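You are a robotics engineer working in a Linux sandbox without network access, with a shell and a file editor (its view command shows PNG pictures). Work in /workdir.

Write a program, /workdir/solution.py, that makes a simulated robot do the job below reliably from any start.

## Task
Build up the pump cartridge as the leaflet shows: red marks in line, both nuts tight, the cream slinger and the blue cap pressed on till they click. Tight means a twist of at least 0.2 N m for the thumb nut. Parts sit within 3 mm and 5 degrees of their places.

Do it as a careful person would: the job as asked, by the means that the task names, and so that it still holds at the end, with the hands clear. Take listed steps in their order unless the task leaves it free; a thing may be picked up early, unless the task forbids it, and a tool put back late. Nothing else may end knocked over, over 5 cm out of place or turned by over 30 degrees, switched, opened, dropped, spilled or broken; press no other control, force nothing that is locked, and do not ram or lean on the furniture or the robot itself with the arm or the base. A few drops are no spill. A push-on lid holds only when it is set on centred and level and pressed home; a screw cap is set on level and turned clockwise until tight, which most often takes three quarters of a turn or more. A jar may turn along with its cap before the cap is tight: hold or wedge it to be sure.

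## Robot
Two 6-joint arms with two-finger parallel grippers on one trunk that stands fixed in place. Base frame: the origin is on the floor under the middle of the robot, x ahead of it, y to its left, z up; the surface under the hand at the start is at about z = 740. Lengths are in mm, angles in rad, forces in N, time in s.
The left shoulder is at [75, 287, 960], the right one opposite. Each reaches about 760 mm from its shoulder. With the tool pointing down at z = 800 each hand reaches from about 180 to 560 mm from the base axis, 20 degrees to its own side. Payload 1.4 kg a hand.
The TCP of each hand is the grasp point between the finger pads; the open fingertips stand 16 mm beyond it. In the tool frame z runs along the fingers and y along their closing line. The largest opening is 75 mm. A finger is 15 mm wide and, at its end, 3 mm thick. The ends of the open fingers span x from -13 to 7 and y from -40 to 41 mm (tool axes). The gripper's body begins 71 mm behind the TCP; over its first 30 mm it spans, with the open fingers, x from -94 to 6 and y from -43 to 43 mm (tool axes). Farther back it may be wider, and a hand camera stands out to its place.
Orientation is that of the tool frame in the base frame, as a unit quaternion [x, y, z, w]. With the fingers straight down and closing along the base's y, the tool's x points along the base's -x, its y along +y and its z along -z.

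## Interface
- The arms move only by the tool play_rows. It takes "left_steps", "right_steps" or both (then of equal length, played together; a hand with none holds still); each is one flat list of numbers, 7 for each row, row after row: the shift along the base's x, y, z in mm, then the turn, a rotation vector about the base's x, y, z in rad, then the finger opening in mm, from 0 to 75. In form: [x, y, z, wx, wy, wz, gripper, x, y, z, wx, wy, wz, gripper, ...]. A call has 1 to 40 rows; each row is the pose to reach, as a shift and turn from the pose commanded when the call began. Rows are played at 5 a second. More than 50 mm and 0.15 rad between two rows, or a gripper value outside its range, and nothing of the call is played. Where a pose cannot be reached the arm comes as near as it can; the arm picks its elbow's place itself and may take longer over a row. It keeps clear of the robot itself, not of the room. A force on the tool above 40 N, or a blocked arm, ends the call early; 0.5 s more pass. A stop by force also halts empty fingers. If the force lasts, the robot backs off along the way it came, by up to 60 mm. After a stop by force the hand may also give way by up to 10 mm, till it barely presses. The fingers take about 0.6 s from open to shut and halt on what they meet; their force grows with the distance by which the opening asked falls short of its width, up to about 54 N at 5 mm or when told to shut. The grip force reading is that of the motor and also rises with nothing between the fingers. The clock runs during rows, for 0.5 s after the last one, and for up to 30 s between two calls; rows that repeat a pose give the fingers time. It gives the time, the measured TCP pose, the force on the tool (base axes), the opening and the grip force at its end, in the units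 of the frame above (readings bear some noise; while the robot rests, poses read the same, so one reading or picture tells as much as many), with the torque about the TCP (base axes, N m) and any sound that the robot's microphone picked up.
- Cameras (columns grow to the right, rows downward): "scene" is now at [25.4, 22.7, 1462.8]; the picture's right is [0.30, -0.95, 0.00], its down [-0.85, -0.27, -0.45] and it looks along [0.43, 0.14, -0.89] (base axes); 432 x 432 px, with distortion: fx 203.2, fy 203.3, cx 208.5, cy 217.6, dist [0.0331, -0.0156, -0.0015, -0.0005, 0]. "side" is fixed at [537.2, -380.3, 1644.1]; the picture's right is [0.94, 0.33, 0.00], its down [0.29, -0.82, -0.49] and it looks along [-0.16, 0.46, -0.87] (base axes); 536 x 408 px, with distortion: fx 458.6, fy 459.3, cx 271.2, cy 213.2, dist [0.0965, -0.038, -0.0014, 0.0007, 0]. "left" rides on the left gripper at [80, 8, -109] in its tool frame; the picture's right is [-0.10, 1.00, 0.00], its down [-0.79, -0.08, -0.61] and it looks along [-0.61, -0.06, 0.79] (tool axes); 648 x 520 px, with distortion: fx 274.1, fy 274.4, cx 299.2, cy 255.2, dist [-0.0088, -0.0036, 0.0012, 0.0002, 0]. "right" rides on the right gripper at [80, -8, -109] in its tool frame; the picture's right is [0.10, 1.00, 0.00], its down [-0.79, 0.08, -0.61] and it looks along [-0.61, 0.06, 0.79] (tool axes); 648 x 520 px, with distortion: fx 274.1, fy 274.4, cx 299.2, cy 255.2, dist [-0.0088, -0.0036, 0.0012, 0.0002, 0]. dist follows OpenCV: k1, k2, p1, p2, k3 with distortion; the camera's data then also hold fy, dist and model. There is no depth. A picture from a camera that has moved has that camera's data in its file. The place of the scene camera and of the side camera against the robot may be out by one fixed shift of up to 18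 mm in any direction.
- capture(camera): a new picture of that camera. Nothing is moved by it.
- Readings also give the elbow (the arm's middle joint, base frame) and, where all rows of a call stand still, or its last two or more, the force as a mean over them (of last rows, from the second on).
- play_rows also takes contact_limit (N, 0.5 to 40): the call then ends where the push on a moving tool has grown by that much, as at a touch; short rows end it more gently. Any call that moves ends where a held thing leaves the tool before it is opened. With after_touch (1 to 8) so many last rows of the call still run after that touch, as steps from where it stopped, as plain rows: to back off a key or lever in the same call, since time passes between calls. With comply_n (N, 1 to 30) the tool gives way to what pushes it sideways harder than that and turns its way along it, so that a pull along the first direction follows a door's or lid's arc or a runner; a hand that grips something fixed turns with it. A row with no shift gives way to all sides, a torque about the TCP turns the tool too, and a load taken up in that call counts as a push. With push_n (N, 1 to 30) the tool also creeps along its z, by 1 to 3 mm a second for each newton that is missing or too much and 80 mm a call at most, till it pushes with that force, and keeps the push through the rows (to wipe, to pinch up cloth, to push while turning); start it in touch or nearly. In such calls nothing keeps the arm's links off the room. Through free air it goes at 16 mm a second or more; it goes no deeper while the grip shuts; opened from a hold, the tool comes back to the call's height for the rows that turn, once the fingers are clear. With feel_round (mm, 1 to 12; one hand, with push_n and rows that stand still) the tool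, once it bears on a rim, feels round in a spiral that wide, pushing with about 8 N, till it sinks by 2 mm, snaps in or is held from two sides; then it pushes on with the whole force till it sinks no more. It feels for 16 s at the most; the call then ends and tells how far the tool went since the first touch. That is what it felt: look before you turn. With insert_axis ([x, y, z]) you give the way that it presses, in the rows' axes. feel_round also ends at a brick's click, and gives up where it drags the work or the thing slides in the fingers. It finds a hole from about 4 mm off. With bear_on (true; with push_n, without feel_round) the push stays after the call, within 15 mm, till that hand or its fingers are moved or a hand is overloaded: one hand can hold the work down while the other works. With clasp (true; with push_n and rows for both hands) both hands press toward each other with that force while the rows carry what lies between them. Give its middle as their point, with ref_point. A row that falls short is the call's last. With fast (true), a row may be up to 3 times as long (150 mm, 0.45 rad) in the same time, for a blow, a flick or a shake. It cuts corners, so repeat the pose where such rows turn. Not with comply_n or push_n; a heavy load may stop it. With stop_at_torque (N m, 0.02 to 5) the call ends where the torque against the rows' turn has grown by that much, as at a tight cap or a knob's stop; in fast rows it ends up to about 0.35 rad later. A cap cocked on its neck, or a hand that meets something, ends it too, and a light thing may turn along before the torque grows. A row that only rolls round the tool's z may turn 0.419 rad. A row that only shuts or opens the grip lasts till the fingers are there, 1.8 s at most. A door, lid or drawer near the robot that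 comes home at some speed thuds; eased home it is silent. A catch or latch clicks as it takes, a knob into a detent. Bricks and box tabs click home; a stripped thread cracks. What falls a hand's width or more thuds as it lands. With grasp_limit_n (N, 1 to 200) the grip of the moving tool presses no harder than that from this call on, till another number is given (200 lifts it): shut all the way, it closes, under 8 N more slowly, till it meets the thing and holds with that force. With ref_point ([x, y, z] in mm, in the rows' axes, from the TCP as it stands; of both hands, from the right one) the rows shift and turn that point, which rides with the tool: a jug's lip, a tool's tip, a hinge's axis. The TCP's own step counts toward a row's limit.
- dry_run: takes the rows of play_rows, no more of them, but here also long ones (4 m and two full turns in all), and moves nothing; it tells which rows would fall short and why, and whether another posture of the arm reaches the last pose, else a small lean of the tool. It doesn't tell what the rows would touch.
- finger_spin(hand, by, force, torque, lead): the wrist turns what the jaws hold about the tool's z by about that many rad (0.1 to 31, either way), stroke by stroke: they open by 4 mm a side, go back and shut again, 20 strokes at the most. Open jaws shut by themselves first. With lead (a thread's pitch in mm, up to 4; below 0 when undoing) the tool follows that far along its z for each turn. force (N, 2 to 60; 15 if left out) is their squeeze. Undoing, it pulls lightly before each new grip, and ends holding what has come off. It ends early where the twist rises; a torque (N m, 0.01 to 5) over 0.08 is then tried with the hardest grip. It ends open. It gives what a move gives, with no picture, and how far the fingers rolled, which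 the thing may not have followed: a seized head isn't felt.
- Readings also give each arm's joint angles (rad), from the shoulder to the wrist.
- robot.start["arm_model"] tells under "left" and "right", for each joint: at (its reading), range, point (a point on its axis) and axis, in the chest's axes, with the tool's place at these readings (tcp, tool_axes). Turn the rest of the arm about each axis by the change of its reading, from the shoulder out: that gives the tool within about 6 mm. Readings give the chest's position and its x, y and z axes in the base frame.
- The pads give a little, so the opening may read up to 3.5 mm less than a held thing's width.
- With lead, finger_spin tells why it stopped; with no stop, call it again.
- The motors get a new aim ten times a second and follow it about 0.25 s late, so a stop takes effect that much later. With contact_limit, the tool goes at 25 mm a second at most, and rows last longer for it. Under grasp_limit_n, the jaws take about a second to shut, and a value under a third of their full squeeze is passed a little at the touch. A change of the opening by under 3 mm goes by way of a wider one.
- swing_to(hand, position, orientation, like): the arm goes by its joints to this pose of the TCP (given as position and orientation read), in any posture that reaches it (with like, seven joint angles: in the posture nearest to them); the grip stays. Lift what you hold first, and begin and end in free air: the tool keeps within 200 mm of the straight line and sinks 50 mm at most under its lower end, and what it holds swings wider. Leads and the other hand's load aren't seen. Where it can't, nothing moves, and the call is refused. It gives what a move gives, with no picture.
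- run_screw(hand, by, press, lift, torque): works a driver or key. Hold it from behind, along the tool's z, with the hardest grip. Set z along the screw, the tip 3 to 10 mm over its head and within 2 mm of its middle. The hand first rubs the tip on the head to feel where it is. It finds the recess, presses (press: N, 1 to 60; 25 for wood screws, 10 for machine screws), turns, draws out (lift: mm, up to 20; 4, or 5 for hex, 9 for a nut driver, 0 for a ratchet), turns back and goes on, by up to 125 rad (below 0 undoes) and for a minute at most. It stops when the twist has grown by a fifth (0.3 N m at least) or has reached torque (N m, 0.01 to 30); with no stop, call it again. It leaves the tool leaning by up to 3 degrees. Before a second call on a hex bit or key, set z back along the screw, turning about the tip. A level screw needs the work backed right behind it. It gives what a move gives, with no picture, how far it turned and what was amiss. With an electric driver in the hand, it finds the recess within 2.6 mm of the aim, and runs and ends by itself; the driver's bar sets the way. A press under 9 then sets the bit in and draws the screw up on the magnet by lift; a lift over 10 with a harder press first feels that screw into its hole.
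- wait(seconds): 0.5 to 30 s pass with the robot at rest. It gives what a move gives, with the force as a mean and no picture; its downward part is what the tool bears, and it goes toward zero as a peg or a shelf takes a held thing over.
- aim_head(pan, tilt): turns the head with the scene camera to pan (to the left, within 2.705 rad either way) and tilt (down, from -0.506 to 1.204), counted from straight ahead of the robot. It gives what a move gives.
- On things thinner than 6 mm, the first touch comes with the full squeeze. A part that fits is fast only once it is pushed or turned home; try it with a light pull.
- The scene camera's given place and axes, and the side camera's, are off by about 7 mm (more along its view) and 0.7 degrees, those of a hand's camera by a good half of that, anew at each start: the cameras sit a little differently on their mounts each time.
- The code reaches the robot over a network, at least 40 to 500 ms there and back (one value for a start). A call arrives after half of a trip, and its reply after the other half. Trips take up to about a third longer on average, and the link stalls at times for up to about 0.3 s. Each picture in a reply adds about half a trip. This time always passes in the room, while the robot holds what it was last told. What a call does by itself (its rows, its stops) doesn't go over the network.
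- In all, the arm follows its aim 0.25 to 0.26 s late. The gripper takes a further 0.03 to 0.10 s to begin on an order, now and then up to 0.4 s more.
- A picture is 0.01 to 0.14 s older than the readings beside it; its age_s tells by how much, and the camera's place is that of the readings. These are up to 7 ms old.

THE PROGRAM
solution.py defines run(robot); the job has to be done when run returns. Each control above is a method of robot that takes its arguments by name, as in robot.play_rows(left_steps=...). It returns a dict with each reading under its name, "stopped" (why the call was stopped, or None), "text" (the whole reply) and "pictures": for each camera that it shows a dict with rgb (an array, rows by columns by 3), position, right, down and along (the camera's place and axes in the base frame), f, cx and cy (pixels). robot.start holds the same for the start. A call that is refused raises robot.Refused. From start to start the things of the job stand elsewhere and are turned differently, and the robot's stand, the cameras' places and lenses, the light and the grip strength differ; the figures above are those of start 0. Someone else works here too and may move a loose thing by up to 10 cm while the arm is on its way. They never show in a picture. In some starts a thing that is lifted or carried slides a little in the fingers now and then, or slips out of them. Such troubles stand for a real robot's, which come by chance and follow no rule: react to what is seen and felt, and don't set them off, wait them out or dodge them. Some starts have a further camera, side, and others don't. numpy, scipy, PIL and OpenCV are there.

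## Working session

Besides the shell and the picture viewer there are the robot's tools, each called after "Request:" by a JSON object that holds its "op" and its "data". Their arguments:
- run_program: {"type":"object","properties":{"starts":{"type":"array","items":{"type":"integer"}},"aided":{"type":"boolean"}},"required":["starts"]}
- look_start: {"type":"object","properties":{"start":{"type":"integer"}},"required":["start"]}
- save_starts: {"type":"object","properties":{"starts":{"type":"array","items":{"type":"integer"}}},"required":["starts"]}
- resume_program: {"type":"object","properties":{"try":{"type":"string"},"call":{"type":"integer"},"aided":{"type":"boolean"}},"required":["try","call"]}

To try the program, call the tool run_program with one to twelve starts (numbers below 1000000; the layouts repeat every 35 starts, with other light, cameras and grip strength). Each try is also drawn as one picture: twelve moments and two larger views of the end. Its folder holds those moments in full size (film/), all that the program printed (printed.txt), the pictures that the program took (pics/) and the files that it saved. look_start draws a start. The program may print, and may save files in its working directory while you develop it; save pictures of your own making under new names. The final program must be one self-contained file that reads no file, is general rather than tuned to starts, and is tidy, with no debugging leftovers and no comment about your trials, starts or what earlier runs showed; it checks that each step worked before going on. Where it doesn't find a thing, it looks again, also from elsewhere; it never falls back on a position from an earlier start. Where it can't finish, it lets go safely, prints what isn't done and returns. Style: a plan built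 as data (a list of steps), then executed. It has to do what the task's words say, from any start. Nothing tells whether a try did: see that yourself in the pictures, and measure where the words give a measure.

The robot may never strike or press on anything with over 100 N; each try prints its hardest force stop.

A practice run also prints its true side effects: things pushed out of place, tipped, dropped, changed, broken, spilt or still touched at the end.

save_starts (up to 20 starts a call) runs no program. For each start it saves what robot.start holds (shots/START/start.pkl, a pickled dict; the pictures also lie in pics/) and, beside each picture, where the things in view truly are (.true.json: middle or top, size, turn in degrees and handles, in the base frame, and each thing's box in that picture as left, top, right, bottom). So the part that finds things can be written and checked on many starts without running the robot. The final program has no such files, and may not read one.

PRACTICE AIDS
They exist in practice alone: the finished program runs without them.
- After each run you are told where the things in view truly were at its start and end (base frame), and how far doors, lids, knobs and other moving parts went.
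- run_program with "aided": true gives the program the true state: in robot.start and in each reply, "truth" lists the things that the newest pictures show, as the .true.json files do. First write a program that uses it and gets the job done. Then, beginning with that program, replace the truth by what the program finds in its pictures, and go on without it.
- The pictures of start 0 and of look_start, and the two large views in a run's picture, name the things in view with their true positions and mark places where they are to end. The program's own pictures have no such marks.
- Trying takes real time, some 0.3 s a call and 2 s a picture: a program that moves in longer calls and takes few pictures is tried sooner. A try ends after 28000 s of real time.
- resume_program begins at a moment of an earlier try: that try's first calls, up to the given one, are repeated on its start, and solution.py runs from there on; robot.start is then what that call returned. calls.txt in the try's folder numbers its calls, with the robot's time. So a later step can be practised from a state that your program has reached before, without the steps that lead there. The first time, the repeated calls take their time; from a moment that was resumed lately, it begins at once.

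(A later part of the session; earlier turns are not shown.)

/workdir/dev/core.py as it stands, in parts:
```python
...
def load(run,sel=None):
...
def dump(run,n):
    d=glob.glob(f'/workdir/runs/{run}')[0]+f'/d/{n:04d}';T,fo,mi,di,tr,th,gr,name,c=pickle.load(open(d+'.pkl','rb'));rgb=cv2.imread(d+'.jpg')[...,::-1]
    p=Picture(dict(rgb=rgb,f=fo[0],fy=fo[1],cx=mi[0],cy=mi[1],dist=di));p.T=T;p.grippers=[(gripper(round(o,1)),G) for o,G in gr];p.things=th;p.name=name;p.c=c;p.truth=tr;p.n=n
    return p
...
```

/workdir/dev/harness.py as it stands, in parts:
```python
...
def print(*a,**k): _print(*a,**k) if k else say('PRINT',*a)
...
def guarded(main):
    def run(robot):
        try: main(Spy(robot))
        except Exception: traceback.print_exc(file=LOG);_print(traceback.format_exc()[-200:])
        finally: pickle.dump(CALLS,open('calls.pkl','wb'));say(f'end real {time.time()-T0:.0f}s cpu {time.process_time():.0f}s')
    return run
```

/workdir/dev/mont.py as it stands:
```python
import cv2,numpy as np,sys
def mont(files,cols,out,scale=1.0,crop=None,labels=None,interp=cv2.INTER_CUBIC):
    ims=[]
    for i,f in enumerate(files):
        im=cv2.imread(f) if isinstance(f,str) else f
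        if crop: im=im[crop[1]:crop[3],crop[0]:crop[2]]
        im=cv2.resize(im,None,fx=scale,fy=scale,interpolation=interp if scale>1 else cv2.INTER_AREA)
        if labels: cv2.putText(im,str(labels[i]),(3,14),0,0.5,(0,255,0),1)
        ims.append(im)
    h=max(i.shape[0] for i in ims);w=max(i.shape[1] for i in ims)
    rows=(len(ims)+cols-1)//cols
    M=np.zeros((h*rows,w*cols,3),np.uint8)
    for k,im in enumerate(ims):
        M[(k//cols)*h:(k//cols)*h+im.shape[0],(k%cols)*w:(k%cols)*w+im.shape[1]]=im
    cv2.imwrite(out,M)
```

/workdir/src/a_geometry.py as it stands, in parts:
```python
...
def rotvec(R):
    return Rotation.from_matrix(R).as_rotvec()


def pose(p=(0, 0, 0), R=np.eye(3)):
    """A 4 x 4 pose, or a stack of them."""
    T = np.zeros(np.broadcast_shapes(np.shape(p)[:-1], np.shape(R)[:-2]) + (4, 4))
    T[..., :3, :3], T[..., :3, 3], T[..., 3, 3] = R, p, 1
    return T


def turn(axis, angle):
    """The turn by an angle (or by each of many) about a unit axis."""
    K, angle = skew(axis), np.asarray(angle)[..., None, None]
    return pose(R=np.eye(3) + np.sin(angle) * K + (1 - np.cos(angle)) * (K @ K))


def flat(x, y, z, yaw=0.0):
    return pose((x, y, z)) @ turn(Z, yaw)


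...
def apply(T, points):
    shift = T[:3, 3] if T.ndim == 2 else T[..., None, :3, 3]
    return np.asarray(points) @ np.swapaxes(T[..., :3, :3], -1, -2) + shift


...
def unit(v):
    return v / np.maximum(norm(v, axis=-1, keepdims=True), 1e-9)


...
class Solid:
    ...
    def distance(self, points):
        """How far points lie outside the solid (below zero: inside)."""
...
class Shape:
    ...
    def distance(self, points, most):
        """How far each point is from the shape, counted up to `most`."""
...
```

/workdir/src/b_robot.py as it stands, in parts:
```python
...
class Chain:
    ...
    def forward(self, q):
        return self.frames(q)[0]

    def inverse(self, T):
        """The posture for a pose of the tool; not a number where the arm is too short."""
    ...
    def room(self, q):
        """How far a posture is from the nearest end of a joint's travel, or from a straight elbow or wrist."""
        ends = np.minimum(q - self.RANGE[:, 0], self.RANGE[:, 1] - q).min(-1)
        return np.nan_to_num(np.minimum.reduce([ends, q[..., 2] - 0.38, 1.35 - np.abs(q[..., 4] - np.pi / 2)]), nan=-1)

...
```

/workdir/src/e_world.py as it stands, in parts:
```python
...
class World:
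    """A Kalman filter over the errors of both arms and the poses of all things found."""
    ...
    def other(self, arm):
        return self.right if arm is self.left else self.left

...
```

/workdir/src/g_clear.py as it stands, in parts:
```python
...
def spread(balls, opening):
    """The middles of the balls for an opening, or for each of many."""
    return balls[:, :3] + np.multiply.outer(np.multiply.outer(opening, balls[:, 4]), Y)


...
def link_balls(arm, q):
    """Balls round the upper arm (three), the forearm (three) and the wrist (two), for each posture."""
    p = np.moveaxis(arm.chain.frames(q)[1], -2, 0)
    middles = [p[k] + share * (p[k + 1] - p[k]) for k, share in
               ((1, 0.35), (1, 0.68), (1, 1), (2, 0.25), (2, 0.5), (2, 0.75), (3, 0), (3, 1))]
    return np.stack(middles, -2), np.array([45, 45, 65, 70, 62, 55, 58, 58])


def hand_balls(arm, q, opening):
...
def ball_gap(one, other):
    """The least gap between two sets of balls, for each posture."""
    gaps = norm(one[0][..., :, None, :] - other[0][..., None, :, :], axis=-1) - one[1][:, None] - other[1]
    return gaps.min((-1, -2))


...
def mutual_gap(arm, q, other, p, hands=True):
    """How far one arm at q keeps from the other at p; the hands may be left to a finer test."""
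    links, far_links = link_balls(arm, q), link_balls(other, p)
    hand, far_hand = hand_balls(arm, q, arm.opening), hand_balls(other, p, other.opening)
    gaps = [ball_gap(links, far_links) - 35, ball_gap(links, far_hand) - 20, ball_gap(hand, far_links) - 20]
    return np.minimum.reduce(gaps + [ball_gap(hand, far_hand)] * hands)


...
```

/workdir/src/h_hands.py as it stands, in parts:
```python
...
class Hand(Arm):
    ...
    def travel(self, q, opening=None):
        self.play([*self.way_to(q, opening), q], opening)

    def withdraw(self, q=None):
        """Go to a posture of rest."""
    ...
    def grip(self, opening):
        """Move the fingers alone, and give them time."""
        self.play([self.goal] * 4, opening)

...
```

```bash
cd /workdir; cat src/e_world.py | sed -n 1,240p
```

```text
# ---------------------------------------------------------------- what is known of the arms and the things

class Frame:
    """Something with a pose in a parent's frame, whose six unknowns the world model keeps track of."""

    def __init__(self, world, T, covariance, parent=None):
        self.world, self.local, self.parent = world, T, parent
        self.columns = world.enrol(self, covariance)

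    @property
    def T(self):
        return self.local if self.parent is None else self.parent.T @ self.local

    def motion(self):
        """How the pose moves, in its own axes, with each unknown of the world model."""
        if self.parent is None:
            J = np.zeros((6, len(self.world.P)))
        else:
            J = adjoint(inv(self.local)) @ self.parent.motion()
        J[:, self.columns] += np.eye(6)
        return J

    def correct(self, d):
        self.local = self.local @ twist(d)

    def loosen(self, covariance):
        self.world.P[self.columns, self.columns] += covariance

    def reset(self, local, covariance, parent=None):
        self.local, self.parent = local, parent
        self.world.P[self.columns] = self.world.P[:, self.columns] = 0
        self.loosen(covariance)

    def reframe(self, change):
        """Lay the frame's axes differently, with no change in what is known."""
        A, P = adjoint(inv(change)), self.world.P
        P[self.columns] = A @ P[self.columns]
        P[:, self.columns] = P[:, self.columns] @ A.T
        self.local = self.local @ change

    def attach(self, parent):
        """From now on ride with another parent (None: the room)."""
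        local, J, P = self.T, self.motion(), self.world.P
        if parent is not None:
            local = inv(parent.T) @ local
            J = J - adjoint(inv(local)) @ parent.motion()
        P[self.columns] = J @ P
        P[:, self.columns] = P @ J.T
        self.local, self.parent = local, parent


class Thing(Frame):
    def __init__(self, world, kind, T, covariance):
        super().__init__(world, T, covariance)
        self.kind, self.shape, self.merit, self.fitted = kind, kind.shape, 0.0, False

    @property
    def centre(self):
        return apply(self.T, self.shape.centre)

    @property
    def body(self):
        return self.shape, self.T


class Arm:
    """Where an arm's tool truly is, from its readings and the errors of its joints as far as they are learnt."""

    BASE, OFFSET, GAIN, FLEX, SLACK = (slice(k, k + 6) for k in range(0, 30, 6))
    PLAY = np.array([0.12, 0.12, 0.12, 0.2, 0.2, 0.3]) * DEG

    def __init__(self, world, name):
        self.world, self.name = world, name
        self.chain = Chain(1 if name == "left" else -1)
        self.usual_weight = self.chain.weight(MID_POSTURE)
        self.errors = np.zeros(30)
        self.errors[self.FLEX] = 0.006
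        doubt = np.r_[np.repeat([4, 0.01], 3), np.repeat([0.02, 0.035], 3), np.repeat([0.01, 0.004], 6), self.PLAY]
        self.columns = world.enrol(self, np.diag(doubt ** 2))
        self.camera = Frame(world, self.chain.mount, scatter((3, 2, 4), 0.3), self)
        self.q, self.opening, self.held = MID_POSTURE, WIDEST, None
        self.force, self.torque = np.zeros(3), np.zeros(3)

    @property
    def base(self):
        return pose(self.chain.points[0]) @ twist(self.errors[self.BASE]) @ pose(-self.chain.points[0])

    @property
    def T(self):
        return self.forward(self.q)

    @property
    def body(self):
        return gripper(round(self.opening, 1)), self.T

    def weight(self, q):
        return self.chain.weight(q, self.held) - self.usual_weight

    def error(self, q):
        e = self.errors
        return e[self.OFFSET] + e[self.GAIN] * (q - MID_POSTURE) + e[self.FLEX] * self.weight(q) + e[self.SLACK]

    def forward(self, q):
        return self.base @ self.chain.forward(q + self.error(q))

    def inverse(self, T):
        q = true = self.chain.inverse(inv(self.base) @ T)
        for _ in range(3):
            q = true - self.error(q)
        return q

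    def motion(self):
        T, base = self.T, self.base
        joints = np.kron(np.eye(2), T[:3, :3].T @ base[:3, :3]) @ self.chain.jacobian(self.q + self.error(self.q))
        J = np.zeros((6, len(self.world.P)))
        J[:, self.columns] = np.hstack([adjoint(inv(T) @ base @ pose(self.chain.points[0])), joints,
                                        joints * (self.q - MID_POSTURE), joints * self.weight(self.q), joints])
        return J

    def correct(self, d):
        self.errors += d

    def slacken(self, keep):
        """Forget all but a share of what is known of the joints' play."""
        P, slack = self.world.P, np.r_[self.columns][self.SLACK]
        self.errors[self.SLACK] *= keep
        P[slack] *= keep
        P[:, slack] *= keep
        P[slack, slack] += (1 - keep ** 2) * self.PLAY ** 2

    def moved(self, q, opening):
        if norm(q - self.q) > 0.0015:
            self.slacken(0.9 * np.exp(-norm(q - self.q) / 0.5))
        self.q, self.opening = q, opening


class World:
    """A Kalman filter over the errors of both arms and the poses of all things found."""

    def __init__(self, robot):
        self.robot, self.P, self.owners, self.things = robot, np.zeros((0, 0)), [], []
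        self.arms = self.left, self.right = Hand(self, "left"), Hand(self, "right")
        self.doubt = self.P.copy()
        self.wall, self.bench, self.lost, self.clicks = flat(0, -425, 0), None, [], 0

    def enrol(self, owner, covariance):
        columns = slice(len(self.P), len(self.P) + len(covariance))
        self.P = np.pad(self.P, (0, len(covariance)))
        self.P[columns, columns] = covariance
        self.owners.append(owner)
        return columns

    def add(self, kind, T, covariance):
        self.things.append(Thing(self, kind, T, covariance))
        return self.things[-1]

    def lose(self, thing):
        """Note that a thing has to be looked for again."""
        self.lost.append((thing.kind, thing.centre))
        if thing.kind is not STAND:
            self.things.remove(thing)

    @property
    def stand(self):
        return self.things[0]

    @property
    def holder(self):
        """The arm that holds something, if any."""
        return next((arm for arm in self.arms if arm.held), None)

    def all(self, kind):
        return [thing for thing in self.things if thing.kind is kind]

    def other(self, arm):
        return self.right if arm is self.left else self.left

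    def bodies(self, *without):
        return [thing.body for thing in self.things if thing not in without]

    def obstacles(self, *without):
        """The room, and all things that no hand holds."""
        return self.bodies(self.left.held, self.right.held, *without) + [(WALL, self.wall), (BASE_PLATE, pose())]

    def learn(self, J, pull, gain):
        spread = self.P @ J.T
        self.P -= spread @ gain @ spread.T
        self.P = (self.P + self.P.T) / 2
        for owner in self.owners:
            owner.correct(spread[owner.columns] @ pull)

    def measure(self, J, surprise, noise):
        """Take in that the quantities which move as J says are larger than thought by `surprise`."""
        gain = np.linalg.inv(J @ self.P @ J.T + np.diag(np.square(noise)))
        self.learn(J, gain @ surprise, gain)

    def rest(self, thing, height):
        """Take in that a thing stands level with its foot at this height."""
        T = thing.T
        J = np.kron(np.eye(2), T[:3, :3]) @ thing.motion()
        lean = np.cross(T[:3, 2] * np.sign(T[2, 2]), Z)
        self.measure(J[2:5], np.r_[height - T[2, 3], lean[:2]], (0.15, 0.001, 0.001))

    def place(self, picture, arm):
        picture.T, picture.grippers = arm.camera.T, [arm.body, self.other(arm).body]

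    def sight(self, picture, arm, frame, shape, least=0.45):
        """Find a shape where the picture should show it and, if it is there, learn from that."""
        self.place(picture, arm)
        T = frame.T
        J = frame.motion() - adjoint(inv(T) @ picture.T) @ arm.camera.motion()
        prior = J @ self.P @ J.T + scatter(0.08, 0.08)
        doubt = np.sqrt(np.trace(prior[:3, :3]) + shape.radius ** 2 * np.trace(prior[3:, 3:]))
        view = View(picture, apply(T, shape.centre), shape.radius + 2 * doubt, self.bodies(frame))
        if frame is arm:
            view.screens = [screen for screen in view.screens if screen[2] < 0]
        motion = view.outline(shape, T)[4]
        if len(motion) < 8:
            return Fit(T, np.zeros((6, 6)), 0, 0)
        reach = 2.5 * np.sqrt(np.percentile(((motion @ prior) * motion).sum(1), 80))
        guesses = [T]
        if reach > 3:
            turns = (0,) if reach < 15 else (0, -4, 4, -8, 8)
            guesses += [nudged(shape, turned, prior, [view], [view.slide(shape, turned, min(reach, 70))[0]])
                        for turned in T @ turn(Z, np.array(turns) * DEG)]
        fit = max((align(shape, T, prior, [view], min(reach, 3 + reach / 5), T=guess) for guess in guesses),
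                  key=lambda fit: fit.matched)
        d = untwist(inv(T) @ fit.T)
        pull = np.linalg.solve(prior, d)
        if d @ pull > 40:
            fit.matched = 0
        if fit.quality >= least:
            self.learn(J, pull, np.linalg.solve(np.eye(6) + fit.information @ prior, fit.information))
            self.place(picture, arm)
        return fit
```

```bash
cd /workdir; cat > dev/t26.py <<'E'
import sys;sys.path.insert(0,'/workdir/dev')
from core import *
np.set_printoptions(suppress=True,precision=0,linewidth=200)
w=World(None)
for a in w.arms: a.errors[:]=0
L,R=w.arms
for a,q in ((L,[0.57,0.34,2.35,0.41,1.3,-1.01]),(L,[-0.48,0.07,2.67,-0.3,2.18,-0.04]),(R,[1.26,0.68,1.36,0.72,2.02,0.96]),(R,[1.29,0.81,1.17,1.07,1.55,-1.83])):
    q=np.array(q);T=a.chain.forward(q);h=apply(T,spread(HAND_CORNERS,30));d=BASE_PLATE.distance(h)-HAND_CORNERS[:,3];k=d.argmin()
    lb=link_balls(a,q);dl=BASE_PLATE.distance(lb[0])-lb[1]
    dc=norm(h[:,None]-COLUMNS[:,:3],axis=2)-HAND_CORNERS[:,3,None]-COLUMNS[:,3];i,j=np.unravel_index(dc.argmin(),dc.shape)
    print('plate',d[k].round(),HAND_CORNERS[k],h[k],'links',dl.min().round(),'col',dc.min().round(),h[i],COLUMNS[j],'lc',ball_gap(lb,(COLUMNS[4:,:3],COLUMNS[4:,3])).round(),lb[0][-2:].tolist().__repr__()[:0],lb[0][-2],lb[0][-1])
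for r,l in (([0.8,0.84,1.34,0.06,0.54,-0.52],[0.31,-0.04,2.36,0.82,1.6,1.8]),([1.14,0.92,0.76,1.08,1.27,-0.86],[0.02,-0.04,1.77,1.26,1.57,0.04]),([0.06,0.06,1.85,1.23,1.57,0.06],[1.11,1.05,0.92,0.96,1.45,-0.6]),([0.86,0.31,2.,0.99,2.04,1.41],[0.5,0.54,1.51,1.12,1.58,1.76])):
    S=[]
    for a,q in ((L,l),(R,r)):
        q=np.array(q);lb=link_balls(a,q);hb=hand_balls(a,q,40);S.append((np.r_[lb[0],hb[0]],np.r_[lb[1],hb[1]]))
    d=cdist(S[0][0],S[1][0])-S[0][1][:,None]-S[1][1]
    print([(d.flat[k].round(),*map(int,np.unravel_index(k,d.shape))) for k in np.argsort(d,None)[:3]])
E
python dev/t26.py | sed 's/np.float64//g'; grep -n "dry_run" dev/*.py | head
```

```text
Traceback (most recent call last):
  File "/workdir/dev/t26.py", line 8, in <module>
    q=np.array(q);T=a.chain.forward(q);h=apply(T,spread(HAND_CORNERS,30));d=BASE_PLATE.distance(h)-HAND_CORNERS[:,3];k=d.argmin()
                                                                            ~~~~~~~~~~~~~~~~~~~^^^
TypeError: Shape.distance() missing 1 required positional argument: 'most'
```

```bash
cd /workdir; sed -i 's/BASE_PLATE.distance(h)/BASE_PLATE.distance(h,500)/; s/BASE_PLATE.distance(lb\[0\])/BASE_PLATE.distance(lb[0],500)/' dev/t26.py; python dev/t26.py | sed 's/np.float64//g'
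```

```text
plate 64.0 [-94. -43. -64.   3.   0.] [235.  81. 859.] links 87.0 col 141.0 [263. 289. 863.] [ 60 300 880  62] lc 163.0  [ 286.  155. 1015.] [289. 153. 941.]
plate -9.0 [ 107.   21. -122.    1.    0.] [159. 405. 852.] links 89.0 col 84.0 [159. 405. 852.] [ 60 300 880  62] lc 211.0  [ 228.  387. 1021.] [270. 410. 965.]
plate 50.0 [  91.  -21. -102.    1.    0.] [127. 108. 911.] links 124.0 col 90.0 [104. 102. 919.] [  0   0 900  55] lc 26.0  [ 192.  111. 1108.] [ 200.  137. 1039.]
plate 35.0 [-50.  18. -35.   1.   0.] [183. 128. 892.] links 109.0 col 64.0 [141. 202. 928.] [ 60 300 950  62] lc 16.0  [ 187.  142. 1100.] [ 189.  148. 1026.]
[((-8.0), 16, 8), ((-4.0), 16, 9), ((-3.0), 18, 10)]
[((1.0), 15, 17), ((8.0), 16, 17), ((8.0), 14, 17)]
[((13.0), 7, 10), ((23.0), 7, 9), ((25.0), 13, 8)]
[((31.0), 20, 7), ((45.0), 20, 22), ((46.0), 20, 13)]
```

View /workdir/runs/028_start135/film.png

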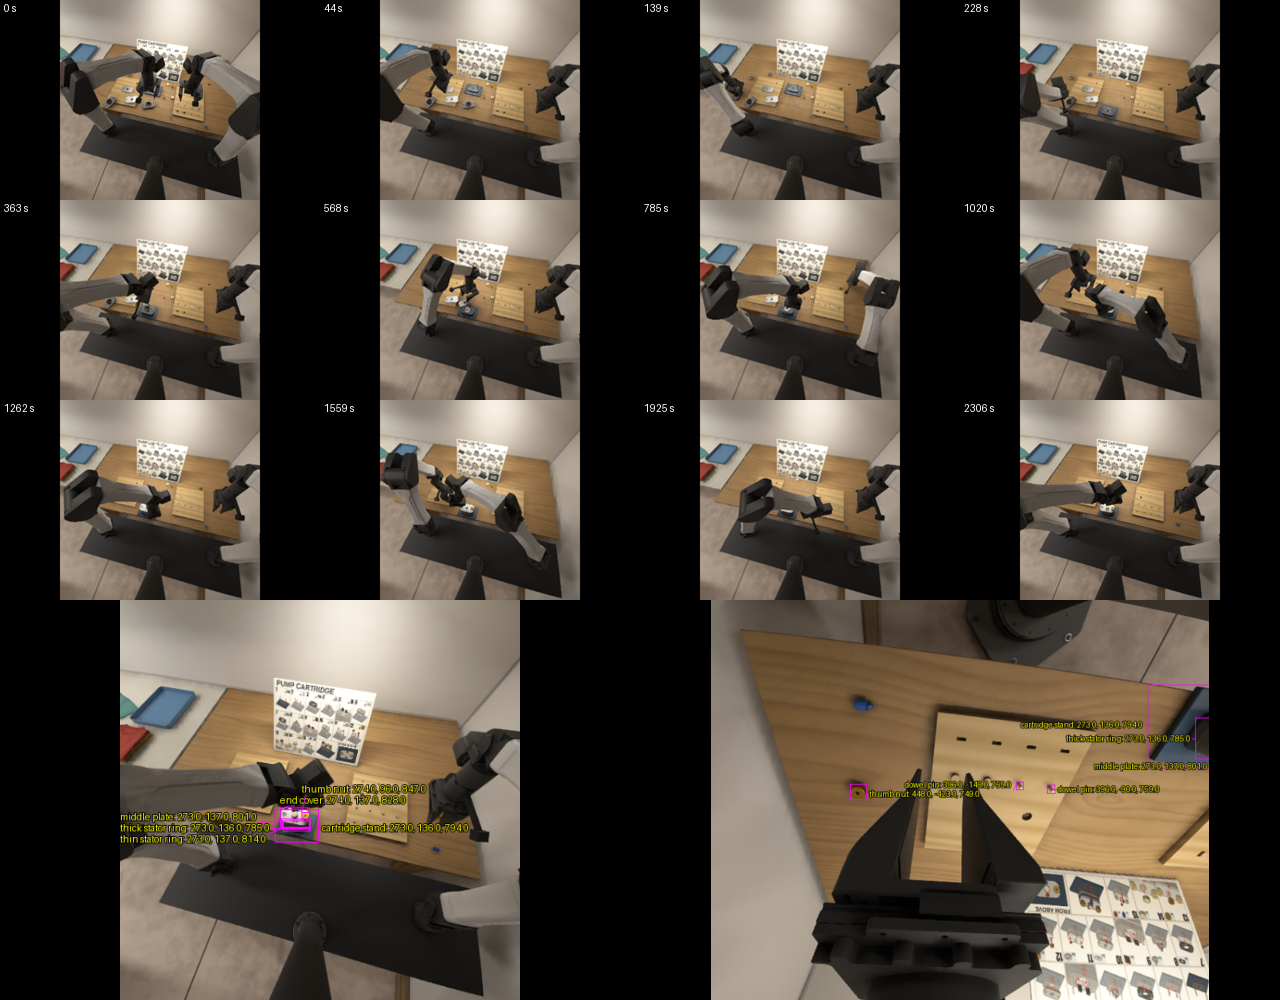

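```bash
cd /workdir; cat > dev/x1.py <<'E'
LIMIT[0]=600
def main(robot):
    f=Fitter(robot);w=f.world;w.wall=flat(0,-2000,0)
    for a in w.arms: a.errors[:]=0
    rng=np.random.default_rng();out=[];t0=time.time()
    def whole(a,q):
        l,h=link_balls(a,q),hand_balls(a,q,a.opening);return np.concatenate([l[0][...,2:,:],h[0]],-2),np.r_[l[1][2:],h[1]]
    def bgap(a,q):
        b=whole(a,q);d=BASE_PLATE.distance(b[0].reshape(-1,3),500).reshape(b[0].shape[:-1])-b[1]
        return np.minimum(d.min(-1),ball_gap(b,(COLUMNS[:,:3],COLUMNS[:,3])))
    def mgap(a,q): o=w.other(a);return ball_gap(whole(a,q),whole(o,o.q))
    def sample(a,n,lo,hi):
        yaw,pitch,roll=rng.uniform((-150,-60,-50),(150,90,50),(n,3)).T*DEG
        T=pose(rng.uniform(lo,hi,(n,3))*(1,a.chain.side,1))@turn(Z,yaw)@turn(Y,-pitch)@turn(X,roll)@DOWN
        return T[a.chain.room(a.chain.inverse(T))>.1]
    def tests(a,gap,lo,hi):
        A=sample(a,1500,lo,hi);q=a.chain.inverse(A);g=np.minimum(bgap(a,q),mgap(a,q));A=A[(g>60)&(gap(a,q)<110)]
        if not len(A): return
        A=np.concatenate([A]*4);B=A.copy();B[:,:3,3]+=130*unit(rng.normal(size=(len(A),3)));q=a.chain.inverse(B)
        ok=a.chain.room(q)>.05;A,B,q=A[ok],B[ok],q[ok];ok=gap(a,q)<-5;A,B=A[ok],B[ok]
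        for _ in range(6):
            C=P=a.command;seq=[];L=W=0
            while len(A):
                d=norm(A[:,:3,3]-P[:3,3],axis=1);r=norm(rotvec((inv(P)@A)[:,:3,:3]),axis=1);k=(d/320+r).argmin() if seq else rng.integers(len(A))
                L+=d[k]+260;W+=r[k]
                if L>3900 or W>12: break
                seq+=[A[k],B[k],A[k]];P=A[k];A,B=np.delete(A,k,0),np.delete(B,k,0)
            if not seq: return
            rows=[(*(T[:3,3]-C[:3,3]),*rotvec(T[:3,:3]@C[:3,:3].T),a.asked) for T in seq]
            try: r=robot.r.dry_run(**{a.name+'_steps':np.ravel(rows).tolist()})
            except robot.Refused as e: say('refused',e);continue
            o=w.other(a);out.append((a.name,np.array(seq),a.opening,o.q,o.chain.inverse(o.command),o.opening,r['text']))
    while time.time()-t0<420:
        a=w.arms[rng.integers(2)];o=w.other(a)
        try:
            a.withdraw();o.withdraw();a.grip(rng.choice([10,70]))
            for _ in range(2): tests(a,bgap,(150,-250,750),(400,600,1100))
            for T in sample(o,100,(280,-150,930),(450,250,1000)):
                q=o.chain.inverse(T)
                if bgap(o,q)>70 and mgap(o,q)>90 and whole(o,q)[0][:,2].min()>925: break
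            o.travel(q,rng.choice([10,70]))
            for _ in range(3): tests(a,mgap,(200,-250,750),(600,400,1150))
        except Trouble as e: say(e)
        pickle.dump(out,open('dry.pkl','wb'))
    say(len(out))
run=guarded(main)
E
cp dev/x1.py dev/x_dry.py
```

```text
(no output)
```

Request:
{"op": "run_program", "data": {"starts": [105,106,107], "aided": true}}

```text
start 105: the program ran to its end; ended at 336 s after 386 calls; force stops 0; side effects: none; picture: runs/029_start105/film.png
truly, at the start (base frame, mm): cartridge stand middle [396.0, 71.0, 794.0], turned -15.0 degrees; thick stator ring middle [267.0, 303.0, 766.0], turned -92.0 degrees; middle plate middle [440.0, 534.0, 754.0], turned 21.0 degrees; thin stator ring middle [280.0, 512.0, 760.0], turned -12.0 degrees; end cover middle [402.0, 312.0, 761.0], turned -94.0 degrees; tall rotor middle [585.0, 510.0, 766.0], turned 71.0 degrees; short rotor middle [502.0, 404.0, 777.0], turned 86.0 degrees; long vane middle [298.0, -101.0, 760.0], turned -93.0 degrees; short vane middle [619.0, -186.0, 748.0], turned 14.0 degrees; dowel pin middle [363.0, -105.0, 759.0], turned -93.0 degrees; clamp washer middle [357.0, -214.0, 764.0], turned -93.0 degrees; long vane middle [295.0, -156.0, 760.0], turned -93.0 degrees; short vane middle [224.0, -185.0, 748.0], turned 10.0 degrees; dowel pin middle [360.0, -159.0, 759.0], turned -93.0 degrees; clamp washer middle [355.0, -269.0, 764.0], turned -93.0 degrees; bearing bush middle [262.0, 91.0, 748.0], turned 19.0 degrees
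truly, at the end (base frame, mm): cartridge stand middle [396.0, 71.0, 794.0], turned -15.0 degrees; thick stator ring middle [267.0, 303.0, 766.0], turned -92.0 degrees; middle plate middle [440.0, 534.0, 754.0], turned 21.0 degrees; thin stator ring middle [280.0, 512.0, 760.0], turned -12.0 degrees; end cover middle [402.0, 312.0, 761.0], turned -94.0 degrees; tall rotor middle [585.0, 510.0, 766.0], turned 71.0 degrees; short rotor middle [502.0, 404.0, 777.0], turned 86.0 degrees; long vane middle [298.0, -101.0, 760.0], turned -93.0 degrees; short vane middle [619.0, -186.0, 748.0], turned 14.0 degrees; dowel pin middle [363.0, -105.0, 759.0], turned -93.0 degrees; clamp washer middle [357.0, -214.0, 764.0], turned -93.0 degrees; long vane middle [295.0, -156.0, 760.0], turned -93.0 degrees; short vane middle [224.0, -185.0, 748.0], turned 10.0 degrees; dowel pin middle [360.0, -159.0, 759.0], turned -93.0 degrees; clamp washer middle [355.0, -269.0, 764.0], turned -93.0 degrees; bearing bush middle [262.0, 91.0, 748.0], turned 19.0 degrees

start 106: the program ran to its end; ended at 237 s after 452 calls; force stops 0; side effects: none; picture: runs/029_start106/film.png
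truly, at the start (base frame, mm): cartridge stand middle [566.0, 100.0, 794.0], turned -79.0 degrees; thick stator ring middle [415.0, 207.0, 751.0], turned -163.0 degrees; middle plate middle [506.0, 481.0, 760.0], turned 80.0 degrees; thin stator ring middle [557.0, 375.0, 763.0], turned 14.0 degrees; end cover middle [617.0, 547.0, 758.0], turned -122.0 degrees; tall rotor middle [545.0, 248.0, 766.0], turned 37.0 degrees; short rotor middle [663.0, 397.0, 762.0], turned -85.0 degrees; long vane middle [381.0, -90.0, 760.0], turned -90.0 degrees; short vane middle [598.0, -9.0, 748.0], turned 108.0 degrees; dowel pin middle [446.0, -90.0, 759.0], turned -90.0 degrees; clamp washer middle [446.0, -200.0, 764.0], turned -90.0 degrees; long vane middle [381.0, -145.0, 760.0], turned -90.0 degrees; short vane middle [449.0, 93.0, 748.0], turned 159.0 degrees; dowel pin middle [446.0, -145.0, 759.0], turned -90.0 degrees; clamp washer middle [446.0, -255.0, 764.0], turned -90.0 degrees; bearing bush middle [311.0, -194.0, 748.0], turned -18.0 degrees
truly, at the end (base frame, mm): cartridge stand middle [566.0, 100.0, 794.0], turned -79.0 degrees; thick stator ring middle [415.0, 207.0, 751.0], turned -163.0 degrees; middle plate middle [506.0, 481.0, 760.0], turned 80.0 degrees; thin stator ring middle [557.0, 375.0, 763.0], turned 14.0 degrees; end cover middle [617.0, 547.0, 758.0], turned -122.0 degrees; tall rotor middle [545.0, 248.0, 766.0], turned 37.0 degrees; short rotor middle [663.0, 397.0, 762.0], turned -85.0 degrees; long vane middle [381.0, -90.0, 760.0], turned -90.0 degrees; short vane middle [598.0, -9.0, 748.0], turned 108.0 degrees; dowel pin middle [446.0, -90.0, 759.0], turned -90.0 degrees; clamp washer middle [446.0, -200.0, 764.0], turned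 -90.0 degrees; long vane middle [381.0, -145.0, 760.0], turned -90.0 degrees; short vane middle [449.0, 93.0, 748.0], turned 159.0 degrees; dowel pin middle [446.0, -145.0, 759.0], turned -90.0 degrees; clamp washer middle [446.0, -255.0, 764.0], turned -90.0 degrees; bearing bush middle [311.0, -194.0, 748.0], turned -18.0 degrees

start 107: the program ran to its end; ended at 267 s after 449 calls; force stops 0; side effects: none; picture: runs/029_start107/film.png
truly, at the start (base frame, mm): cartridge stand middle [438.0, 152.0, 794.0], turned 136.0 degrees; thick stator ring middle [597.0, 451.0, 751.0], turned -22.0 degrees; middle plate middle [409.0, 546.0, 760.0], turned -97.0 degrees; thin stator ring middle [297.0, 455.0, 763.0], turned 46.0 degrees; end cover middle [392.0, 411.0, 761.0], turned -97.0 degrees; tall rotor middle [501.0, 286.0, 766.0], turned -96.0 degrees; short rotor middle [385.0, 290.0, 762.0], turned 123.0 degrees; long vane middle [331.0, -40.0, 760.0], turned -90.0 degrees; short vane middle [289.0, 63.0, 748.0], turned 74.0 degrees; dowel pin middle [396.0, -40.0, 759.0], turned -90.0 degrees; clamp washer middle [396.0, -150.0, 764.0], turned -90.0 degrees; long vane middle [331.0, -95.0, 760.0], turned -90.0 degrees; short vane middle [369.0, -265.0, 748.0], turned 19.0 degrees; dowel pin middle [396.0, -95.0, 759.0], turned -90.0 degrees; clamp washer middle [396.0, -205.0, 764.0], turned -90.0 degrees; bearing bush middle [275.0, -283.0, 748.0], turned -170.0 degrees
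truly, at the end (base frame, mm): cartridge stand middle [438.0, 152.0, 794.0], turned 136.0 degrees; thick stator ring middle [597.0, 451.0, 751.0], turned -22.0 degrees; middle plate middle [409.0, 546.0, 760.0], turned -97.0 degrees; thin stator ring middle [297.0, 455.0, 763.0], turned 46.0 degrees; end cover middle [392.0, 411.0, 761.0], turned -97.0 degrees; tall rotor middle [501.0, 286.0, 766.0], turned -96.0 degrees; short rotor middle [385.0, 290.0, 762.0], turned 123.0 degrees; long vane middle [331.0, -40.0, 760.0], turned -90.0 degrees; short vane middle [289.0, 63.0, 748.0], turned 74.0 degrees; dowel pin middle [396.0, -40.0, 759.0], turned -90.0 degrees; clamp washer middle [396.0, -150.0, 764.0], turned -90.0 degrees; long vane middle [331.0, -95.0, 760.0], turned -90.0 degrees; short vane middle [369.0, -265.0, 748.0], turned 19.0 degrees; dowel pin middle [396.0, -95.0, 759.0], turned -90.0 degrees; clamp washer middle [396.0, -205.0, 764.0], turned -90.0 degrees; bearing bush middle [275.0, -283.0, 748.0], turned -170.0 degrees
```

```bash
cd /workdir; python - <<'E'
import pickle,glob,re,collections
D=sum([pickle.load(open(p,'rb')) for p in glob.glob('runs/029*/dry.pkl')],[])
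print(len(D),sum(len(d[1]) for d in D)//3);print(D[0][-1][:900]);print(D[15][-1][:900])
print(collections.Counter(m for d in D for m in re.findall(r'row \d+: ([^;]*);',d[-1])))
E
```

```text
1059 8072
right hand would fall short: row 2, 8, 11, 20, 23 (row 2: the arm would meet the robot's body; short by 26.0 mm and 0.0 rad; another posture of the arm reaches the last pose)
left hand would fall short: row 2, 8, 11, 14, 17, 20, 21, 23 (row 2: the arm would meet the robot's body; short by 24.0 mm and 0.0 rad; another posture of the arm reaches the last pose)
Counter({"the arm would meet the robot's body": 658, 'the arm would meet the other arm': 335, 'joint 4 at its end (1 is at the shoulder)': 3, 'joint 6 at its end (1 is at the shoulder)': 3, "the arm can't take that pose from this posture": 1})
```

```bash
cd /workdir; cat > dev/t27.py <<'E'
import sys;sys.path.insert(0,'/workdir/dev')
from core import *
import glob,re
np.set_printoptions(suppress=True,precision=0,linewidth=200)
D=sum([pickle.load(open(p,'rb')) for p in sorted(glob.glob('/workdir/runs/029*/dry.pkl'))],[])
w=World(None)
for a in w.arms: a.errors[:]=0
S=[] # side,q,opening,p,other opening,label(0 free,1 boundary,2 hit),why
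for name,seq,op,oq,oc,oop,text in D:
    a=w.left if name=='left' else w.right;m=re.search(r'short: row ([\d, ]+) \(row (\d+): ([^;]*); short by ([\d.]+) mm and ([\d.]+)',text)
    bad=[int(x) for x in m[1].split(',')] if m else []
    for k in range(1,len(seq),3):
        if k in bad: continue
        if m and k+1==int(m[2]):
            if 'meet' in m[3]:
                T=seq[k].copy();T[:3,3]+=float(m[4])*unit(seq[k-1][:3,3]-T[:3,3]);S.append((a,a.chain.inverse(T),op,oq,oop,1,'body' if 'body' in m[3] else 'arm'))
        else: S.append((a,a.chain.inverse(seq[k]),op,oq,oop,2*(k+1 in bad),''))
if __name__=='__main__':
  rows={}
  for a,q,op,p,oop,lab,why in S:
    if why!='body': continue
    T=a.chain.forward(q);lb=link_balls(a,q);h=np.r_[apply(T,spread(HAND_CORNERS,op)),lb[0][2:]];r=np.r_[HAND_CORNERS[:,3],lb[1][2:]]
    d=np.c_[BASE_PLATE.distance(h,500),norm(h[:,None]-COLUMNS[:,:3],axis=2)-COLUMNS[:,3]]-r[:,None];i,j=np.unravel_index(d.argmin(),d.shape)
    part=tuple(HAND_CORNERS[i,[0,2]].round().tolist()) if i<len(HAND_CORNERS) else ('link',int(i-len(HAND_CORNERS)+2))
    rows.setdefault((('front' if h[i][2]<860 else 'top' if h[i][0]<168 else 'edge') if j==0 else 'shoulder' if j<5 else 'pole',str(part)),[]).append(d.min())
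  for k in sorted(rows):
    if len(rows[k])>2: print(k,len(rows[k]),np.percentile(rows[k],[0,25,50,75,100]))
E
python dev/t27.py
```

```text
('edge', "('link', 6)") 8 [-18. -16. -15. -15. -15.]
('edge', "('link', 7)") 17 [-35. -32. -21. -15.   1.]
('edge', '(-44.0, -130.0)') 3 [-19. -14.  -9.   0.   9.]
('edge', '(88.0, -120.0)') 6 [-10.  -8.  -6.  -6.  -5.]
('front', "('link', 7)") 7 [-31. -26. -23. -17.  15.]
('front', '(-28.0, -11.0)') 10 [-4. -2. -1. -0.  3.]
('front', '(-5.0, 16.0)') 26 [-3. -1. -1.  0.  3.]
('front', '(-50.0, -35.0)') 10 [-4. -0.  1.  4.  7.]
('front', '(-90.0, -54.0)') 26 [-5. -3. -2. -1.  3.]
('front', '(-94.0, -101.0)') 16 [-19. -14. -10.  -6.  -2.]
('front', '(-94.0, -64.0)') 12 [-11. -10.  -9.  -7.  -3.]
('front', '(107.0, -122.0)') 77 [-26. -11.  -9.  -7.  -2.]
('front', '(7.0, -11.0)') 19 [-6. -4. -2.  0.  3.]
('front', '(7.0, -35.0)') 19 [-8. -4. -3. -2. -1.]
('front', '(7.0, -54.0)') 32 [-11.  -5.  -4.  -3.   9.]
('front', '(7.0, 16.0)') 82 [-7. -3. -3. -1.  4.]
('front', '(8.0, -101.0)') 3 [-14. -13. -12.  -8.  -4.]
('front', '(8.0, -64.0)') 22 [-17. -12. -10.  -7.   2.]
('front', '(86.0, -138.0)') 17 [-22. -17. -11.  -9.  -4.]
('front', '(88.0, -120.0)') 5 [-18. -11. -10.  -7.  -6.]
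('front', '(91.0, -102.0)') 39 [-26. -12.  -7.  -5.  -2.]
('shoulder', "('link', 7)") 8 [-23. -19. -12.  -1.   8.]
('shoulder', '(-90.0, -54.0)') 4 [ 5.  5.  8. 12. 14.]
('shoulder', '(-94.0, -101.0)') 4 [-11.  -9.  -4.  -0.   1.]
('shoulder', '(107.0, -122.0)') 49 [-25.  -4.  -1.   1.  17.]
('shoulder', '(7.0, -35.0)') 4 [ 4.  6.  7. 15. 38.]
('shoulder', '(7.0, -54.0)') 13 [-3.  4.  6.  7. 30.]
('shoulder', '(8.0, -101.0)') 12 [-25. -12.  -5.  -2.   1.]
('shoulder', '(8.0, -64.0)') 4 [-6. -2.  1.  3.  6.]
('shoulder', '(86.0, -138.0)') 19 [-8. -1.  1.  4.  8.]
('shoulder', '(91.0, -102.0)') 21 [-19.   1.  13.  16.  24.]
('top', '(-28.0, -11.0)') 3 [0. 1. 3. 4. 4.]
('top', '(-5.0, 16.0)') 11 [ 1.  2.  3.  4. 11.]
('top', '(-90.0, -54.0)') 8 [-1.  0.  1.  2.  2.]
('top', '(7.0, 16.0)') 8 [1. 1. 2. 2. 5.]
('top', '(88.0, -120.0)') 3 [-8. -8. -8. -5. -3.]
```

```bash
cd /workdir; cat > dev/t28.py <<'E'
from t27 import *
rows={};G=[]
nm=lambda i:f'L{i}' if i<8 else ['tip','f1','f2','f3','b1','b2'][(i-8)%6] if i<20 else ['cam','bar','mot'][i-20]
for a,q,op,p,oop,lab,why in S:
    o=w.other(a);a.opening,o.opening=op,oop
    if why!='arm': continue
    B=[]
    for x,y in ((a,q),(o,p)):
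        lb=link_balls(x,y);hb=hand_balls(x,y,x.opening);B.append((np.r_[lb[0],hb[0]],np.r_[lb[1],hb[1]]))
    d=cdist(B[0][0],B[1][0])-B[0][1][:,None]-B[1][1];i,j=np.unravel_index(d.argmin(),d.shape)
    for k in {nm(i),nm(j)}: rows.setdefault(k,[]).append(d.min())
    G.append((float(mutual_gap(a,q,o,p)),nm(i),nm(j)))
for k in sorted(rows): print(k,len(rows[k]),np.percentile(rows[k],[0,25,50,75,90,100]))
print([(round(g),a,b) for g,a,b in sorted(G)[::-1][:25]])
E
cd dev; python t28.py; sed -n 1,144p ../src/c_parts.py
```

```text
L0 1 [24. 24. 24. 24. 24. 24.]
L3 2 [-0. 14. 29. 43. 52. 57.]
L4 4 [17. 22. 35. 49. 54. 58.]
L5 11 [-23. -15. -11.  -5.  -1.  24.]
L6 83 [-22. -10.  -1.  13.  25.  38.]
L7 162 [-40. -11.   4.  22.  30.  61.]
b1 34 [-39. -12.   2.  19.  25.  34.]
b2 80 [-45. -11.  -1.  17.  30.  57.]
bar 6 [-22. -11.   2.  15.  21.  27.]
cam 38 [-41. -12.   7.  22.  28.  58.]
f1 28 [-41. -18.  -9.  12.  21.  31.]
f2 52 [-45. -18.  -3.  14.  27.  38.]
f3 84 [-39. -11.  -1.   8.  24.  36.]
tip 65 [-24. -11.  -3.   9.  26.  39.]
[(30, 'L3', 'b2'), (29, 'L4', 'cam'), (26, 'L7', 'L7'), (20, 'L4', 'b2'), (19, 'L7', 'tip'), (18, 'tip', 'L7'), (18, 'L7', 'f2'), (16, 'L7', 'f3'), (16, 'L7', 'b2'), (15, 'b2', 'L7'), (15, 'b2', 'f2'), (15, 'b2', 'f3'), (15, 'tip', 'L7'), (14, 'cam', 'b2'), (14, 'f2', 'L6'), (14, 'L6', 'b1'), (14, 'f3', 'b2'), (12, 'L7', 'b2'), (12, 'L7', 'f3'), (11, 'L6', 'f1'), (11, 'f3', 'L7'), (11, 'L7', 'tip'), (11, 'b2', 'f3'), (11, 'b2', 'tip'), (10, 'L7', 'f2')]


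# ---------------------------------------------------------------- the parts

# Colours, as middle and spread of (log red/green, log green/blue, log brightness) against the wood round about.
WOOD = (0, 0, 0), (0.1, 0.12, 0.5)
STEEL = (-0.18, -0.33, 0), (0.07, 0.09, 2)
WHITE = (-0.18, -0.3, 0), (0.12, 0.15, 5)
NAVY = (-0.37, -0.5, -0.2), (0.08, 0.09, 0.8)
BLACK = (-0.12, -0.25, -1.3), (0.09, 0.15, 0.5)
BROWN = (0.3, 0.12, -0.9), (0.1, 0.17, 0.6)
BRASS = (0.07, 0.6, 0), (0.13, 0.22, 1.2)
CREAM = (-0.15, -0.15, 0.5), (0.05, 0.07, 0.35)
BLUE = (-0.55, -0.82, -0.2), (0.17, 0.17, 1)
RED = (0.65, 0, -0.4), (0.15, 0.12, 0.8)


@dataclass(eq=False)
class Kind:
    """A sort of thing. Its frame lies in the middle of its foot; red marks face -y."""

    name: str
    colour: tuple
    shape: Shape
    alike: int = 1  # how many turns about z look the same (ROUND: all)
    reversible: bool = False
    mass: float = 0.0
    pinches: list = field(default_factory=list)

    @cached_property
    def size(self):
        return np.ptp(self.shape.corners, axis=0)

    @cached_property
    def end_for_end(self):
        return pose(self.shape.centre) @ turn(Y, np.pi) @ pose(-self.shape.centre)

    @cached_property
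    def symmetries(self):
        turns = turn(Z, angles(self.alike))
        return np.concatenate([turns, turns @ self.end_for_end]) if self.reversible else turns


def pinch(across, width, z, x=0.0, y=0.0, cost=0.0):
    """A way to grip: the closing direction, the width there, the point between the pads, and how poor a way it is."""
    return across, width, np.array([x, y, z], float), cost


ROUND = 24
MAKESHIFT = 6.0  # the cost of a grip that is only good for bringing a part nearer
STUDS = (40.8, -40.8)
PIN_HOLES = [(27.7, 17.1), (-27.7, 17.1)]
SLOT = oblong(9.4, 15.4)
PORT = 21.5
TRAY_SLOT = (96, -68, 0)


def plate(name, height, mass, *bores, alike=1):
    shape = Shape(Solid(oblong(104, 60, 21), 0, height, bores=[*bores, *[(7.8, x, 0) for x in STUDS]], soft=0.1))
    pinches = [pinch(Y, 60, z, x, cost=abs(x) / 15 + max(z / height - 0.55, 0)) for x in (0, 24, -24) for z in (5.5, 8.5)]
    pinches += [pinch(Y, 59.9, z, x, cost=MAKESHIFT) for x in (34, -34) for z in (5.5, 8.5, height - 1)]
    if bores[0][0] > 40:
        pinches += [pinch(X, 31.5, height - 5, x, cost=2) for x in (36.2, -36.2)]
    else:
        pinches += [pinch(X, 47.5, height - 0.5, x, y, cost=MAKESHIFT) for x in (28.25, -28.25) for y in (1, -1)]
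    return Kind(name, STEEL, shape, alike, mass=mass, pinches=pinches)


def vane(name, colour, height):
    pinches = [pinch(Y, 4, height - 1.5, x, cost=abs(x) / 15) for x in (0, 1.5, -1.5, 3.2, -3.2, 5, -5)]
    pinches += [pinch(X, 13, height - 1.5, cost=0.5)]
    pinches += [pinch(rot(a * Z) @ X, 13 * np.cos(a) + 4 * abs(np.sin(a)), height - 2, cost=MAKESHIFT)
                for a in np.array([20, 38, 62, -20, -38, -62]) * DEG]
    return Kind(name, colour, Shape(Solid(oblong(13, 4), 0, height)), 2, True, 0.002, pinches)


def rotor_body(z0, z1, sockets=()):
    """A disc with two slots along x: two halves and the web between them."""
    arc = np.linspace(0, 1, 17) * (np.pi - 0.25) + 0.125
    half = 21 * np.c_[np.cos(arc), np.sin(arc)]
    return Solid(half, z0, z1), Solid(-half, z0, z1), Solid(oblong(15.2, 5.6), z0 - 0.1, z1 + 0.1, sockets=sockets)


def body_pinches(*heights):
    return [pinch(rot(a * DEG * Z) @ Y, 42, z, cost=0.7) for a in (-60, -30, 0, 30, 60) for z in heights]


STAND = Kind("stand", NAVY, Shape(
    Solid(oblong(150, 110), 2.3, 13.7, soft=0.4),
    Solid(oblong(104, 60, 21), 13.7, 34, pits=[SLOT, *[circle(7.1, *hole) for hole in PIN_HOLES]]),
    *[Solid(circle(5.7, x), 34, 108.5, soft=0.3) for x in STUDS]),
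    pinches=[pinch(Y, 60, 23, x, cost=abs(x) / 60) for x in (0, 24, -24)]
    + [pinch(rot(a * Z) @ X, 6, 47, x, cost=1) for x in STUDS for a in angles(16)[:8]])
STAND_SWEEP = Shape(Solid(oblong(190, 150), 0, 60))
LEAFLET = Kind("leaflet", WHITE, Shape(Solid(oblong(170, 420), 0, 262, top=oblong(4, 420, x=68), soft=2)))
PLATE_TRAY = Kind("plate tray", WOOD, Shape(Solid(oblong(280, 260), 0, 15, soft=0.5,
                                                  pits=[oblong(15.4, 9.4, 0, *TRAY_SLOT[:2])])))
PARTS_TRAY = Kind("parts tray", WOOD, Shape(Solid(oblong(280, 240), 0, 15, soft=0.5, pits=[
    oblong(5.4, 14.7, 0, -105, -25), oblong(5.4, 14.7, 0, -105, -80),
    circle(18.6, 30, 70), circle(7, 100, 75), circle(7, 100, 5)])))

THICK_RING = plate("thick stator ring", 22, 0.66, (48, 0, 2), *[(7.6, *hole) for hole in PIN_HOLES])
MIDDLE_PLATE = plate("middle plate", 10, 0.42, (19.3, 0, 0), alike=2)
THIN_RING = plate("thin stator ring", 16, 0.48, (48, 0, 2))
COVER = plate("end cover", 12, 0.5, (18.5, 0, 0), (7, 0, PORT), (7, 0, -PORT))
TALL_ROTOR = Kind(
    "tall rotor", STEEL,
    Shape(*rotor_body(10.5, 32), Solid(oblong(8, 13.6), 32, 52, soft=0.3), Solid(oblong(8, 13.6), 0, 10.5, soft=0.3)),
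    alike=2, mass=0.25, pinches=[pinch(X, 8, 42), pinch(Y, 14, 42), *body_pinches(18, 26)])
SHORT_ROTOR = Kind(
    "short rotor", STEEL, Shape(*rotor_body(0, 15.5, [SLOT]), Solid(circle(12), 15.5, 44, soft=0.3)),
    alike=2, mass=0.18, pinches=[*[pinch(rot(a * Z) @ X, 12, 31) for a in angles(12)[:6]], *body_pinches(8)])
LONG_VANE = vane("long vane", BLACK, 21)
SHORT_VANE = vane("short vane", BROWN, 15)
PIN = Kind("dowel pin", STEEL, Shape(Solid(circle(4.2), 0, 1.3, top=circle(5.9)), Solid(circle(5.9), 1.3, 24.7),
                                     Solid(circle(5.9), 24.7, 26, top=circle(4.2))),
           ROUND, True, 0.005, [pinch(Y, 6, 20), pinch(Y, 6, 22.5, cost=0.3)])
WASHER = Kind("washer", STEEL, Shape(Solid(circle(18), 0, 4, bores=[(7.6, 0, 0)])), ROUND, True, 0.005,
              [pinch(Y, 18, 2), pinch(Y, 18, 4.3, cost=0.5), pinch(Z, 4, 2, 8, cost=1)])
NUT = Kind("thumb nut", BRASS, Shape(Solid(circle(14.6), 0, 6.6, bores=[(7, 0, 0)], soft=0.3),
                                     Solid(circle(25.2), 6.6, 17.7, bores=[(7, 0, 0)], soft=0.3)),
           ROUND, mass=0.06, pinches=[pinch(Y, 24.5, 11), pinch(Y, 24.5, 14, cost=0.4), pinch(Y, 15, 0.5, cost=0.8),
                                      pinch(Z, 18, 9, 5, cost=1), pinch(Y, 24.5, 17.5, cost=1.5)])
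BUSH = Kind("bearing bush", BRASS, Shape(Solid(circle(17), 0, 9, bores=[(13.4, 0, 0)]),
                                         Solid(circle(23.4), 9, 16.7, bores=[(13.4, 0, 0)], soft=0.25)),
            ROUND, mass=0.03, pinches=[pinch(Y, 24, 14.5), pinch(Y, 24, 16, cost=0.3), pinch(Y, 17, 3, cost=0.8)])
SLINGER = Kind("slinger", CREAM, Shape(Solid(circle(23.6), 0, 11.8, sockets=[circle(13)], soft=0.25)),
               ROUND, mass=0.005, pinches=[pinch(Y, 24, 7), pinch(Y, 24, 9, cost=0.3), pinch(Y, 24, 3, cost=0.3),
                                            pinch(Y, 24, 12.5, cost=1.5)])
CAP = Kind("blue cap", BLUE, Shape(Solid(circle(6), 0, 8.8), Solid(circle(13.8), 8.8, 24.6, soft=0.25)),
           ROUND, mass=0.003, pinches=[pinch(Y, 14, 19), pinch(Y, 14, 22.5, cost=0.3), pinch(Y, 6, 3, cost=0.6)])
VALVE = Kind("red valve", RED, Shape(Solid(circle(6), 0, 8.6), Solid(circle(13.6), 8.6, 18, soft=0.25),
                                     Solid(circle(13.6), 18, 19.5, top=circle(10.6), soft=0.25)),
             ROUND, mass=0.003, pinches=[pinch(Y, 14, 14), pinch(Y, 14, 16.5, cost=0.3), pinch(Y, 6, 2, cost=0.6),
                                          pinch(Y, 14, 19, cost=1.5)])

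PLATES = [THICK_RING, MIDDLE_PLATE, THIN_RING, COVER]
MARKED = [THICK_RING, THIN_RING, COVER]
ROTORS = [TALL_ROTOR, SHORT_ROTOR]

# The holders that the parts tray has for some of the parts, in the tray's frame.
NESTS = {LONG_VANE: [flat(-105, y, 9, np.pi / 2) for y in (85, 30)],
         PIN: [flat(-40, y, 6) for y in (85, 30)],
         WASHER: [flat(-40, y, 22) for y in (-25, -80)]}
```

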